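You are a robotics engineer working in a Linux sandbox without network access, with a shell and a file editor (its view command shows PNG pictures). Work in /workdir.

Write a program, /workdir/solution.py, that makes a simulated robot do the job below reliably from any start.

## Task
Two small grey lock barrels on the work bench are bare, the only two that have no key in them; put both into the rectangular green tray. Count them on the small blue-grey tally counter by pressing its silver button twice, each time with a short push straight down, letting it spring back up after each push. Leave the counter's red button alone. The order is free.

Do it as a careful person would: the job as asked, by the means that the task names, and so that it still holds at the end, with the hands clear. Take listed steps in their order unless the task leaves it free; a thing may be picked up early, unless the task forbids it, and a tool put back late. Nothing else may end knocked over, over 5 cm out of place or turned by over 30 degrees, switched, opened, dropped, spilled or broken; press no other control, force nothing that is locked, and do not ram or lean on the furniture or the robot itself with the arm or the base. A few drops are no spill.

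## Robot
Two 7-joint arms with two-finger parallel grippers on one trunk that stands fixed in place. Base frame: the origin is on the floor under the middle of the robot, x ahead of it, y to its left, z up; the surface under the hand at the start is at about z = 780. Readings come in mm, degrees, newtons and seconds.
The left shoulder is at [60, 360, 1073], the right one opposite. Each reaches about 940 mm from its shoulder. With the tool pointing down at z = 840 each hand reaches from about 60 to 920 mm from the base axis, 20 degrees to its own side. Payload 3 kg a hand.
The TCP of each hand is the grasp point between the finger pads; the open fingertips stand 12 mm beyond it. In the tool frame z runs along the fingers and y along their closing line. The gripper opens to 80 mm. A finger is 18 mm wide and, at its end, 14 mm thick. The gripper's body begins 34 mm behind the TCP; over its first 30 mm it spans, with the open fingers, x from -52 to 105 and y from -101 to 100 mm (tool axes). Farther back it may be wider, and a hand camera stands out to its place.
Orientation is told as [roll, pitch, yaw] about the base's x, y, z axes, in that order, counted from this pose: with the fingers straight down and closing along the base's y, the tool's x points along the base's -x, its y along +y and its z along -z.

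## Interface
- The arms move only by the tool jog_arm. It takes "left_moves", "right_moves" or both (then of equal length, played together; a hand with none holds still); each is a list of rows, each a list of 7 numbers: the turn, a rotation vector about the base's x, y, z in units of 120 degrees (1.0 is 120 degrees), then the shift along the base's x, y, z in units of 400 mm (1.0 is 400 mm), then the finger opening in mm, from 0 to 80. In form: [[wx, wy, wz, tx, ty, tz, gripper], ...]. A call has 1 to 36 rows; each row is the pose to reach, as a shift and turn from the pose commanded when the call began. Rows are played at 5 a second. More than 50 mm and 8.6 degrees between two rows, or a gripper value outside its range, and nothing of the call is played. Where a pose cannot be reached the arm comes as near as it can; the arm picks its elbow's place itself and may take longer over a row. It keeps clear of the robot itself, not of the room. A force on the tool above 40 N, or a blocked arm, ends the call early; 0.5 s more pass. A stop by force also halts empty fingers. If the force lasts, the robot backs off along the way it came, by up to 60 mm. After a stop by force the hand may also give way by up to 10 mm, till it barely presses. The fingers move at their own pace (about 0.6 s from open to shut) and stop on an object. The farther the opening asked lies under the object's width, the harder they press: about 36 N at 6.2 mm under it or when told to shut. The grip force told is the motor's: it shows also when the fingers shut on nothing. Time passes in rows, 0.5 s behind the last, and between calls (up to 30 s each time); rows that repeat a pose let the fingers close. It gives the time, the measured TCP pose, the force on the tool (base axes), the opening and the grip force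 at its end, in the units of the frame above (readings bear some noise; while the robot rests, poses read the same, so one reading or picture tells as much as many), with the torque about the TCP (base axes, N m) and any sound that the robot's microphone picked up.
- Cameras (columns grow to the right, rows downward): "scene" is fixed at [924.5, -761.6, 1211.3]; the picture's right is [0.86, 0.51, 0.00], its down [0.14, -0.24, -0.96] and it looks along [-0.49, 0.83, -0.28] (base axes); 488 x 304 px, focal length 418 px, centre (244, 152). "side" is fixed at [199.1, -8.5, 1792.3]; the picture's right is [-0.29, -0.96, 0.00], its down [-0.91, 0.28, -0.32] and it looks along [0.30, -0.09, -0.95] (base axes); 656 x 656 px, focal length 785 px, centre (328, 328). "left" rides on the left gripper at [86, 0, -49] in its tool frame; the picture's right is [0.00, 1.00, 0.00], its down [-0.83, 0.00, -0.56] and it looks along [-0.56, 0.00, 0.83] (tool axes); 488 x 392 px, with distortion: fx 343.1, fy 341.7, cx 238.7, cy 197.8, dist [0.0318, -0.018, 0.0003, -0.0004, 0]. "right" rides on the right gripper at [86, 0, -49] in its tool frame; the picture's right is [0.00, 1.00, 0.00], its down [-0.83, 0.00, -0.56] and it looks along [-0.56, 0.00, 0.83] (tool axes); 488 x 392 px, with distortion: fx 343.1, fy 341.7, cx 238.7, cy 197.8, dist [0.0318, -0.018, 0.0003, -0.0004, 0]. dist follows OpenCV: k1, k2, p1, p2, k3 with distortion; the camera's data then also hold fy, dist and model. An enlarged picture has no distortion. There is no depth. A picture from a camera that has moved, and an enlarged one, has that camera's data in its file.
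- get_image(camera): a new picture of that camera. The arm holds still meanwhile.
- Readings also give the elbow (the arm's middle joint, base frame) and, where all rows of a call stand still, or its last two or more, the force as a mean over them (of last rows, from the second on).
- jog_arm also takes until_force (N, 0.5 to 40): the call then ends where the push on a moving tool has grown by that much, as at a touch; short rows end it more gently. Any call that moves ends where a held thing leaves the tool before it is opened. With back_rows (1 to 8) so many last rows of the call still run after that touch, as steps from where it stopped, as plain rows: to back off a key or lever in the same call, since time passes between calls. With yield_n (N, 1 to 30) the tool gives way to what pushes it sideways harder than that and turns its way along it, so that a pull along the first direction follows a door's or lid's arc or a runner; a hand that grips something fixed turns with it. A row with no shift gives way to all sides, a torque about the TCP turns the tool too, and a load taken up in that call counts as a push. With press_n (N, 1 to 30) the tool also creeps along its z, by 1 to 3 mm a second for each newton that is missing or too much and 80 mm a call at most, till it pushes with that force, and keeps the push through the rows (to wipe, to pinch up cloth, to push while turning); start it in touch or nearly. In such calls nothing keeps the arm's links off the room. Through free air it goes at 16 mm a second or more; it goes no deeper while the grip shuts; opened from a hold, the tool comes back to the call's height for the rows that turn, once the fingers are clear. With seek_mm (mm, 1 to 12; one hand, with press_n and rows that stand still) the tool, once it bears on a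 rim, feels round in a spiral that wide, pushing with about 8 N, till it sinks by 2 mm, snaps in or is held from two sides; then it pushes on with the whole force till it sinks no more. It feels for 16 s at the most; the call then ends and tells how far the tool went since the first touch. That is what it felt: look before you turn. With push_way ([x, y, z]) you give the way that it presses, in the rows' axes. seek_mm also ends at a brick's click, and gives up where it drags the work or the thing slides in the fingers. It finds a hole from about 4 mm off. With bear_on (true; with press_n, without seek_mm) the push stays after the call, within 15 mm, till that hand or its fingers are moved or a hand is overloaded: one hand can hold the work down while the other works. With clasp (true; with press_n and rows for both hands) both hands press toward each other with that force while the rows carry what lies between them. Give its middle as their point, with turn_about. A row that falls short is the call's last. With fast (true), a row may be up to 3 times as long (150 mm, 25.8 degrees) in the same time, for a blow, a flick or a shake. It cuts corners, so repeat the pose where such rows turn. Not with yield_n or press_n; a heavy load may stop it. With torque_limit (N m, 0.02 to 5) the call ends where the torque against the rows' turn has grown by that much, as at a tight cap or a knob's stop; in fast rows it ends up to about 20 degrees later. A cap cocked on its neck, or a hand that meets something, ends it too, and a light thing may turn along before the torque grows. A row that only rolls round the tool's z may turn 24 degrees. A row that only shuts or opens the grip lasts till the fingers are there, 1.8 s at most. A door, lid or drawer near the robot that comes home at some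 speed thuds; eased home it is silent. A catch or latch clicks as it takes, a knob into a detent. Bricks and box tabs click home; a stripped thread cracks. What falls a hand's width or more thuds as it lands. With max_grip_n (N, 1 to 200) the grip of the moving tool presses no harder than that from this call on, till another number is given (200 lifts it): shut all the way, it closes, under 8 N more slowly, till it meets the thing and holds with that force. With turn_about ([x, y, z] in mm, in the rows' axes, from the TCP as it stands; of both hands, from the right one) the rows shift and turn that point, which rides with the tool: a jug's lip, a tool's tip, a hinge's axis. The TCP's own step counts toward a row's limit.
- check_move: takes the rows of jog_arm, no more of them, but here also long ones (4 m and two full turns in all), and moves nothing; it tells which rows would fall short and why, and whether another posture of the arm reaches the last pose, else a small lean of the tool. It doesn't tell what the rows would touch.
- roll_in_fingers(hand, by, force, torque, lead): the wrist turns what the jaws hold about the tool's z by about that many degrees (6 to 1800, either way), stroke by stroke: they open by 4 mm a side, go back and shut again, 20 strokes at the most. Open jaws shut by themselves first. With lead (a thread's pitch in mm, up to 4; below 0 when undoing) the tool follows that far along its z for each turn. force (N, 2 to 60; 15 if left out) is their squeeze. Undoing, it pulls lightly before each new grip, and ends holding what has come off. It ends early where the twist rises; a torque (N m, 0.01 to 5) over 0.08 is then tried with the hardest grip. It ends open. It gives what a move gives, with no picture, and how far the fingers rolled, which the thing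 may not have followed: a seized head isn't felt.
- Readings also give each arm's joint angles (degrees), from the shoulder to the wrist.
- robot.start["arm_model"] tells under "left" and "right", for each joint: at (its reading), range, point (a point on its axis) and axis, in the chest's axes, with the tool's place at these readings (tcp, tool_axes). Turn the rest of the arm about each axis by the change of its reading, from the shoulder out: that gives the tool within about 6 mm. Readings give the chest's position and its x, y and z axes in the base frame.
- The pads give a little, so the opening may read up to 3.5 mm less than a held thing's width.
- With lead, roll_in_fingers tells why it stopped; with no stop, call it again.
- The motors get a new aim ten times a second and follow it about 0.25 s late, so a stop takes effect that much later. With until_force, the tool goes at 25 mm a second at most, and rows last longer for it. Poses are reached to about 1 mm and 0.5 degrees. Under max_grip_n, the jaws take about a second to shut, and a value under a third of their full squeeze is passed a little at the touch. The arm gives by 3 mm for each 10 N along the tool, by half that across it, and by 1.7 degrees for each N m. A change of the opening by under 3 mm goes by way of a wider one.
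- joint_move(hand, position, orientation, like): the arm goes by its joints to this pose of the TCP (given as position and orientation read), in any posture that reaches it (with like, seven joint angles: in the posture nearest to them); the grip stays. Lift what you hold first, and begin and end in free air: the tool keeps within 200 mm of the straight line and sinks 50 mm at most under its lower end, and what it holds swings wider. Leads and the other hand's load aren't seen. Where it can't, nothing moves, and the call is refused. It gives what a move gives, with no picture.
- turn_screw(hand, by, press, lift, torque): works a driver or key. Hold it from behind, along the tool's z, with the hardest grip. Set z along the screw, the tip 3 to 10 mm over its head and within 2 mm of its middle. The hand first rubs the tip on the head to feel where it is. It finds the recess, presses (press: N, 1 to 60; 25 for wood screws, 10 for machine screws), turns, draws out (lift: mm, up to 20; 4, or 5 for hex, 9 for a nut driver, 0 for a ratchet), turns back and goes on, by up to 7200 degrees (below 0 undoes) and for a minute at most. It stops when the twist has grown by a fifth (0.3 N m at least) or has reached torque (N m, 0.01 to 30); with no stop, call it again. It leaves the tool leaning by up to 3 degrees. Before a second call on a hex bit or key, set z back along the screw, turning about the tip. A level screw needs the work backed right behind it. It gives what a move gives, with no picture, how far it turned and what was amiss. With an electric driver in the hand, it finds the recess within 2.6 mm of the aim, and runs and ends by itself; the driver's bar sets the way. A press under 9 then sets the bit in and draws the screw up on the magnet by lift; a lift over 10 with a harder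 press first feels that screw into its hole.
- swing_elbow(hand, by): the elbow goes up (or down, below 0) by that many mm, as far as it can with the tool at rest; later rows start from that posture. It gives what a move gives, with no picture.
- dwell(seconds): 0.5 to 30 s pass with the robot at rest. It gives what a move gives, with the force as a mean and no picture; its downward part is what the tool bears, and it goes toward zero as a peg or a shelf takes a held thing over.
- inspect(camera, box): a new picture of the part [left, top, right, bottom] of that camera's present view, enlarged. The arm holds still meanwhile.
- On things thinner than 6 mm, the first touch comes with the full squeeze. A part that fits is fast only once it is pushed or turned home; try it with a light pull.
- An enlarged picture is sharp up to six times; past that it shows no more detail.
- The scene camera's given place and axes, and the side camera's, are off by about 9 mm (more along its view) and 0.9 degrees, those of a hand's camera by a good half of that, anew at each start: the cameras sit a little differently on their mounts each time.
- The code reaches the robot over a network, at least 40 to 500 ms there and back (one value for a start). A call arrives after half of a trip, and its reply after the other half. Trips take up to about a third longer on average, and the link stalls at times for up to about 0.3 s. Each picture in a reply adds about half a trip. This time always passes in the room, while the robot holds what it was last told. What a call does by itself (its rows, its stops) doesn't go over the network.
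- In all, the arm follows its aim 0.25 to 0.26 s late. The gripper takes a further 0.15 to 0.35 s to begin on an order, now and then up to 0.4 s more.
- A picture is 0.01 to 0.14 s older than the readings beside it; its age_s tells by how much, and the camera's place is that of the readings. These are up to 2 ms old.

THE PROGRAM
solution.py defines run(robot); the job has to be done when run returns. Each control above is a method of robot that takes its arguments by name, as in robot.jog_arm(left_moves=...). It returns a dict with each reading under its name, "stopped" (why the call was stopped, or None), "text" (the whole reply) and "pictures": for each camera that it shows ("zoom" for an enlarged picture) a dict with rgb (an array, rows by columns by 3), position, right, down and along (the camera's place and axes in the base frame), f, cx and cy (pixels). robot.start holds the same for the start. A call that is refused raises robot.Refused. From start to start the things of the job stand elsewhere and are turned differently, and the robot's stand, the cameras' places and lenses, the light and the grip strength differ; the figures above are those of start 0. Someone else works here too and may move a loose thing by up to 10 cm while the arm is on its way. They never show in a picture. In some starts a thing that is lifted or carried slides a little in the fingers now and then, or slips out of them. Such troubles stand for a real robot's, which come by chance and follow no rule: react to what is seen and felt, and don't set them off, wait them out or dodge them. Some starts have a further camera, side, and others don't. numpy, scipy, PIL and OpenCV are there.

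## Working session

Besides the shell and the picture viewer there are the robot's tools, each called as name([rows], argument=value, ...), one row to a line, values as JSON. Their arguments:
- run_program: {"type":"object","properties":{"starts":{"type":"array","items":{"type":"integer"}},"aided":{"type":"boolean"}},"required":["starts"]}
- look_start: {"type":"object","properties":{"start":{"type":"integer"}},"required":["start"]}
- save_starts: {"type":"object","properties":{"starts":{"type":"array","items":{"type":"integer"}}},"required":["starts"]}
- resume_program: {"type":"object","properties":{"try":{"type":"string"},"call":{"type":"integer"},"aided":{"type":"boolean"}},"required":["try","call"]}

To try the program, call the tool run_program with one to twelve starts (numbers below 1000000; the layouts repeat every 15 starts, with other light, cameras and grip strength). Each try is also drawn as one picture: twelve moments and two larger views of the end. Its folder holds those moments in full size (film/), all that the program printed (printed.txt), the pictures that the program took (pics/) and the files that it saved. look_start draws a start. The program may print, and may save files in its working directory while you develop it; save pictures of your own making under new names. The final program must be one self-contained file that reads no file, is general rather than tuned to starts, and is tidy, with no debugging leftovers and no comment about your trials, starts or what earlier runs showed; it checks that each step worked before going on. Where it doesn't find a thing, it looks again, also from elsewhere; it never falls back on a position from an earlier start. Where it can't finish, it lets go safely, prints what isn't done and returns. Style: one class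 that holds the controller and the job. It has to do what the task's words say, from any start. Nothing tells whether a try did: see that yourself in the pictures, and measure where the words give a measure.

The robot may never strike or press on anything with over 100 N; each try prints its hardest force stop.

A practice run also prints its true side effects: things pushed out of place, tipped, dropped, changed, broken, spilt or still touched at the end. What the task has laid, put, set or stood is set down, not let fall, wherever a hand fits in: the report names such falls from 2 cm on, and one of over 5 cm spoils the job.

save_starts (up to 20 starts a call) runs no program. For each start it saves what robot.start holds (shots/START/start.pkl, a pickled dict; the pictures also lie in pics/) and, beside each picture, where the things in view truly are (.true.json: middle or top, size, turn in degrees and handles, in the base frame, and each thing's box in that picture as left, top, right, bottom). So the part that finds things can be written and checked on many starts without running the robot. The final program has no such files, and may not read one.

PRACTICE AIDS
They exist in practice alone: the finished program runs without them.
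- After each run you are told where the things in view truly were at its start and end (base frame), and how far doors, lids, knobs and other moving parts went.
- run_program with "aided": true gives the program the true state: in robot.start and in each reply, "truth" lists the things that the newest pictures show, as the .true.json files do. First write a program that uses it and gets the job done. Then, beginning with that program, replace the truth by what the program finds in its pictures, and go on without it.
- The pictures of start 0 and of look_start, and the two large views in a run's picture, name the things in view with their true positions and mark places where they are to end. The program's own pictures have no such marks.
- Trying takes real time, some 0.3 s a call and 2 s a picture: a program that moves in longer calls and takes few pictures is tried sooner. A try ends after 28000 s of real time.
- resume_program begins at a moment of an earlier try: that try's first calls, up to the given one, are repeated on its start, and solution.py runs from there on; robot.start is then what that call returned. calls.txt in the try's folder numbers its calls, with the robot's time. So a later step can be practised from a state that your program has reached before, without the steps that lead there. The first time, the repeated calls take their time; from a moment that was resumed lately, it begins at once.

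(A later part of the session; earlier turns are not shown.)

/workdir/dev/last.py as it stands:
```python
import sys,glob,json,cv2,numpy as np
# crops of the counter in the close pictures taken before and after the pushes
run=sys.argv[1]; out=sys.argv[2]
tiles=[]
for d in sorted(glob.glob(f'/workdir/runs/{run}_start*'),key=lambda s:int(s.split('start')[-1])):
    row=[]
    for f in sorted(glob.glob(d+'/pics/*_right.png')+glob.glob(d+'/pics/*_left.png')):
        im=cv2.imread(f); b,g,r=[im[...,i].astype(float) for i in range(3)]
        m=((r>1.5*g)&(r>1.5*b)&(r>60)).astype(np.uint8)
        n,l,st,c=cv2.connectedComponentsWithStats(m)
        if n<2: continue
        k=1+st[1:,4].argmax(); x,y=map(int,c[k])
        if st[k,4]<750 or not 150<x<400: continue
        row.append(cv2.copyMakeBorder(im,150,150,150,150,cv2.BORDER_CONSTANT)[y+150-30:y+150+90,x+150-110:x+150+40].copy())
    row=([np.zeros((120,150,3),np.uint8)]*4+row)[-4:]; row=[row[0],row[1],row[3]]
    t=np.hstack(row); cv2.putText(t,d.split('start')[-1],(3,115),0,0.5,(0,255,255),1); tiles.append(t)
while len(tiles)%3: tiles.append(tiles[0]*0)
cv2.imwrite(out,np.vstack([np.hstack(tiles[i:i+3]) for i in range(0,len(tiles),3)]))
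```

View /workdir/dev/a.png

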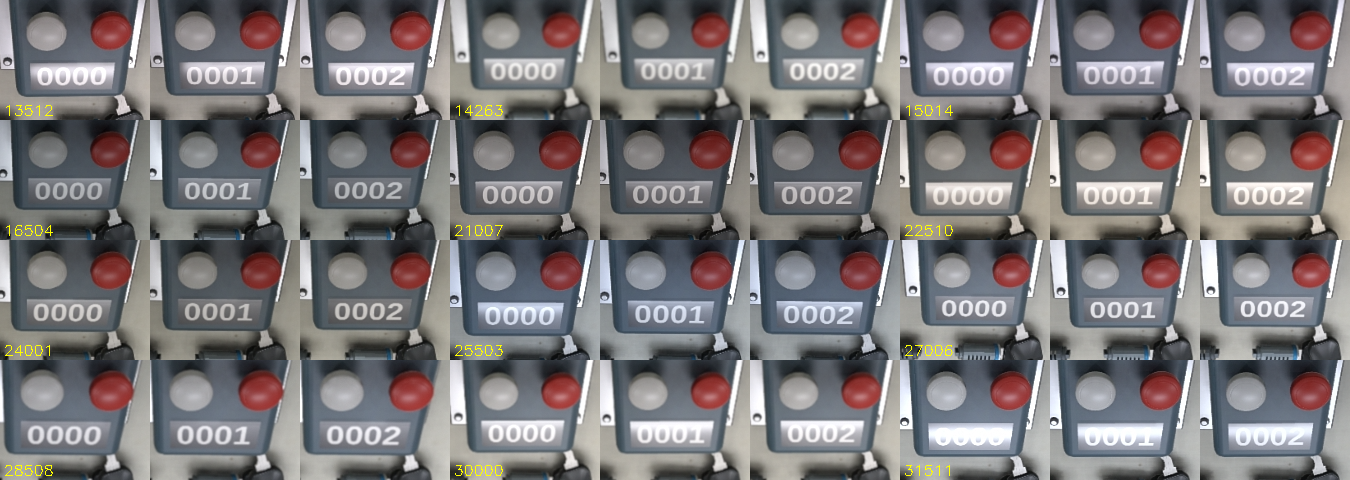

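View /workdir/runs/023_start25503/film.png

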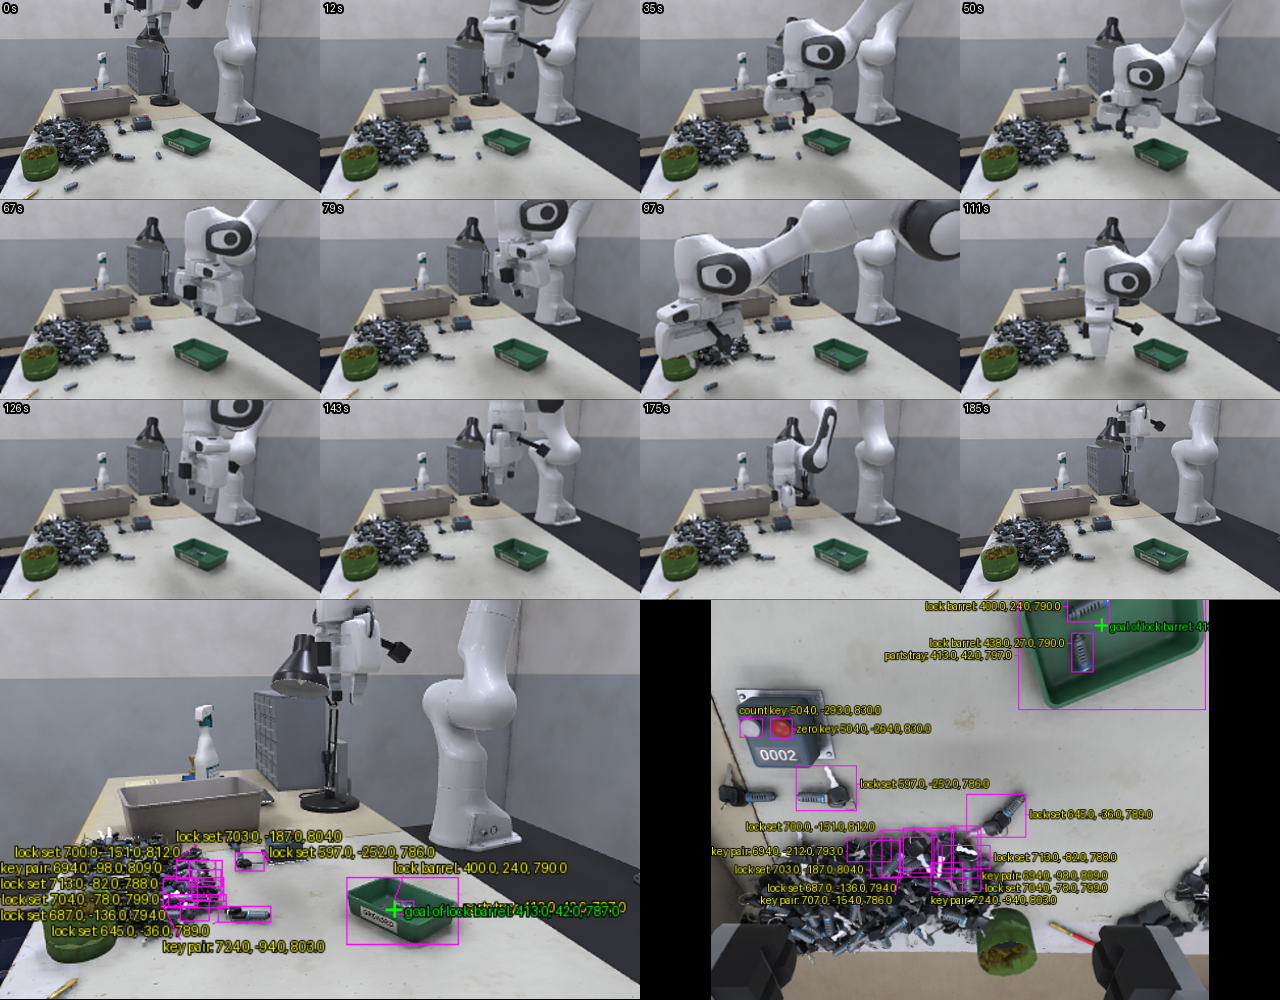

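run_program(starts=[33002,34505,36009])

```text
start 33002: the program ran to its end; ended at 197 s after 91 calls; force stops 0; side effects: none; picture: runs/024_start33002/film.png
truly, at the start (base frame, mm): lock barrel middle [784.0, 83.0, 786.0], turned -150.0 degrees; parts tray middle [337.0, -191.0, 797.0], turned -93.0 degrees; lock barrel middle [529.0, -7.0, 786.0], turned 87.0 degrees; count key middle [504.0, -293.0, 830.0], slid to -0.0 (shut 0.0, open 6.0); zero key middle [504.0, -264.0, 830.0], slid to -0.0 (shut 0.0, open 6.0); lock set middle [645.0, -36.0, 789.0], turned 150.0 degrees; lock set middle [737.0, 270.0, 795.0], turned 104.0 degrees; key pair middle [745.0, 294.0, 808.0], turned 15.0 degrees; lock set middle [597.0, -252.0, 786.0], turned -95.0 degrees; lock set middle [704.0, -78.0, 799.0], turned 4.0 degrees; lock set middle [768.0, -51.0, 804.0], turned 179.0 degrees; key pair middle [779.0, 261.0, 795.0], turned 119.0 degrees; desk lamp middle [365.0, -551.0, 1008.0], turned 145.0 degrees; lock set middle [597.0, -353.0, 786.0], turned 95.0 degrees; key pair middle [728.0, -48.0, 792.0], turned -164.0 degrees; lock set middle [777.0, -72.0, 831.0], turned -107.0 degrees
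truly, at the end (base frame, mm): lock barrel middle [316.0, -190.0, 790.0], turned -93.0 degrees; parts tray middle [337.0, -191.0, 797.0], turned -93.0 degrees; lock barrel middle [350.0, -217.0, 790.0], turned 175.0 degrees; count key middle [504.0, -293.0, 830.0], slid to -0.0 (shut 0.0, open 6.0); zero key middle [504.0, -264.0, 830.0], slid to -0.0 (shut 0.0, open 6.0); lock set middle [645.0, -36.0, 789.0], turned 150.0 degrees; key pair middle [694.0, -98.0, 809.0], turned 79.0 degrees; lock set middle [597.0, -252.0, 786.0], turned -95.0 degrees; lock set middle [700.0, -151.0, 812.0], turned -51.0 degrees; lock set middle [687.0, -136.0, 794.0], turned -80.0 degrees; lock set middle [704.0, -78.0, 799.0], turned 4.0 degrees; key pair middle [724.0, -94.0, 803.0], turned 29.0 degrees; lock set middle [703.0, -187.0, 804.0], turned -3.0 degrees; key pair middle [694.0, -212.0, 793.0], turned -53.0 degrees; key pair middle [707.0, -154.0, 786.0], turned -71.0 degrees; lock set middle [713.0, -82.0, 788.0], turned 97.0 degrees
truly, parts that move: count key slides from 0 (shut) to 6 (open) mm: -0 at the start, -0 to -0 on the way, -0 at the end; zero key slides from 0 (shut) to 6 (open) mm: -0 at the start, -0 to -0 on the way, -0 at the end
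Done: 2 of 2 barrels in the tray, 2 of 2 counted.

start 34505: the program ran to its end; ended at 167 s after 91 calls; force stops 0; side effects: none; picture: runs/024_start34505/film.png
truly, at the start (base frame, mm): lock barrel middle [784.0, 83.0, 786.0], turned -150.0 degrees; parts tray middle [335.0, -117.0, 797.0], turned -136.0 degrees; lock barrel middle [529.0, -7.0, 786.0], turned 87.0 degrees; count key middle [504.0, -293.0, 830.0], slid to -0.0 (shut 0.0, open 6.0); zero key middle [504.0, -264.0, 830.0], slid to -0.0 (shut 0.0, open 6.0); lock set middle [597.0, -353.0, 786.0], turned 95.0 degrees; lock set middle [597.0, -252.0, 786.0], turned -95.0 degrees; key pair middle [708.0, -316.0, 801.0], turned -11.0 degrees; lock set middle [645.0, -36.0, 789.0], turned 150.0 degrees; lock set middle [719.0, -250.0, 802.0], turned 28.0 degrees; desk lamp middle [365.0, -551.0, 1008.0], turned 145.0 degrees; lock set middle [703.0, -187.0, 804.0], turned -3.0 degrees; key pair middle [703.0, -245.0, 789.0], turned -29.0 degrees; lock set middle [733.0, -264.0, 796.0], turned 55.0 degrees; key pair middle [694.0, -212.0, 793.0], turned -53.0 degrees; lock set middle [700.0, -151.0, 812.0], turned -51.0 degrees
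truly, at the end (base frame, mm): lock barrel middle [313.0, -110.0, 790.0], turned -135.0 degrees; parts tray middle [335.0, -117.0, 797.0], turned -136.0 degrees; lock barrel middle [329.0, -144.0, 790.0], turned 133.0 degrees; count key middle [504.0, -293.0, 830.0], slid to -0.0 (shut 0.0, open 6.0); zero key middle [504.0, -264.0, 830.0], slid to -0.0 (shut 0.0, open 6.0); lock set middle [645.0, -36.0, 789.0], turned 150.0 degrees; key pair middle [694.0, -98.0, 809.0], turned 79.0 degrees; lock set middle [597.0, -252.0, 786.0], turned -95.0 degrees; lock set middle [700.0, -151.0, 812.0], turned -51.0 degrees; lock set middle [687.0, -136.0, 794.0], turned -80.0 degrees; lock set middle [704.0, -78.0, 799.0], turned 4.0 degrees; key pair middle [724.0, -94.0, 803.0], turned 29.0 degrees; lock set middle [703.0, -187.0, 804.0], turned -3.0 degrees; key pair middle [694.0, -212.0, 793.0], turned -53.0 degrees; key pair middle [707.0, -154.0, 786.0], turned -71.0 degrees; lock set middle [713.0, -82.0, 788.0], turned 97.0 degrees
truly, parts that move: count key slides from 0 (shut) to 6 (open) mm: -0 at the start, -0 to 0.1 on the way, -0 at the end; zero key slides from 0 (shut) to 6 (open) mm: -0 at the start, -0 to -0 on the way, -0 at the end
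Done: 2 of 2 barrels in the tray, 2 of 2 counted.

start 36009: the program ran to its end; ended at 176 s after 101 calls; force stops 0; side effects: none; picture: runs/024_start36009/film.png
truly, at the start (base frame, mm): lock barrel middle [784.0, 33.0, 786.0], turned -150.0 degrees; parts tray middle [430.0, -184.0, 797.0], turned 70.0 degrees; lock barrel middle [529.0, -57.0, 786.0], turned 87.0 degrees; count key middle [504.0, -343.0, 830.0], slid to -0.0 (shut 0.0, open 6.0); lock set middle [645.0, -86.0, 789.0], turned 150.0 degrees; zero key middle [504.0, -314.0, 830.0], slid to -0.0 (shut 0.0, open 6.0); lock set middle [704.0, -128.0, 799.0], turned 4.0 degrees; lock set middle [777.0, -122.0, 831.0], turned -107.0 degrees; lock set middle [768.0, -101.0, 804.0], turned 179.0 degrees; key pair middle [729.0, -98.0, 792.0], turned -164.0 degrees; lock set middle [779.0, -117.0, 818.0], turned 143.0 degrees; key pair middle [694.0, -148.0, 809.0], turned 79.0 degrees; key pair middle [724.0, -143.0, 803.0], turned 29.0 degrees; lock set middle [713.0, -131.0, 788.0], turned 97.0 degrees; lock set middle [769.0, -87.0, 789.0], turned -88.0 degrees; lock set middle [687.0, -186.0, 794.0], turned -80.0 degrees
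truly, at the end (base frame, mm): lock barrel middle [409.0, -187.0, 790.0], turned -108.0 degrees; parts tray middle [430.0, -184.0, 797.0], turned 70.0 degrees; lock barrel middle [436.0, -211.0, 790.0], turned 161.0 degrees; count key middle [504.0, -343.0, 830.0], slid to -0.0 (shut 0.0, open 6.0); zero key middle [504.0, -314.0, 830.0], slid to -0.0 (shut 0.0, open 6.0); lock set middle [645.0, -86.0, 789.0], turned 150.0 degrees; key pair middle [694.0, -148.0, 809.0], turned 79.0 degrees; lock set middle [700.0, -201.0, 812.0], turned -51.0 degrees; lock set middle [704.0, -128.0, 799.0], turned 4.0 degrees; lock set middle [687.0, -186.0, 794.0], turned -80.0 degrees; key pair middle [724.0, -143.0, 803.0], turned 29.0 degrees; lock set middle [597.0, -302.0, 786.0], turned -95.0 degrees; lock set middle [713.0, -131.0, 788.0], turned 97.0 degrees; lock set middle [703.0, -236.0, 804.0], turned -3.0 degrees; key pair middle [707.0, -204.0, 786.0], turned -71.0 degrees; key pair middle [694.0, -261.0, 793.0], turned -53.0 degrees
truly, parts that move: count key slides from 0 (shut) to 6 (open) mm: -0 at the start, -0 to 0.2 on the way, -0 at the end; zero key slides from 0 (shut) to 6 (open) mm: -0 at the start, -0 to -0 on the way, -0 at the end
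Done: 2 of 2 barrels in the tray, 2 of 2 counted.
```

```bash
cd /workdir && python dev/last.py 024 dev/a.png && cmp solution.py runs/024_start36009/solution.py && echo "solution.py is the tested file"
```

```text
solution.py is the tested file
```

View /workdir/dev/a.png

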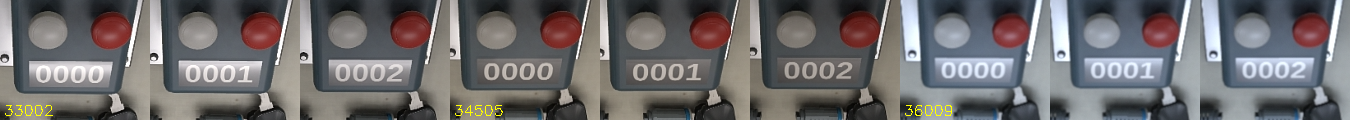

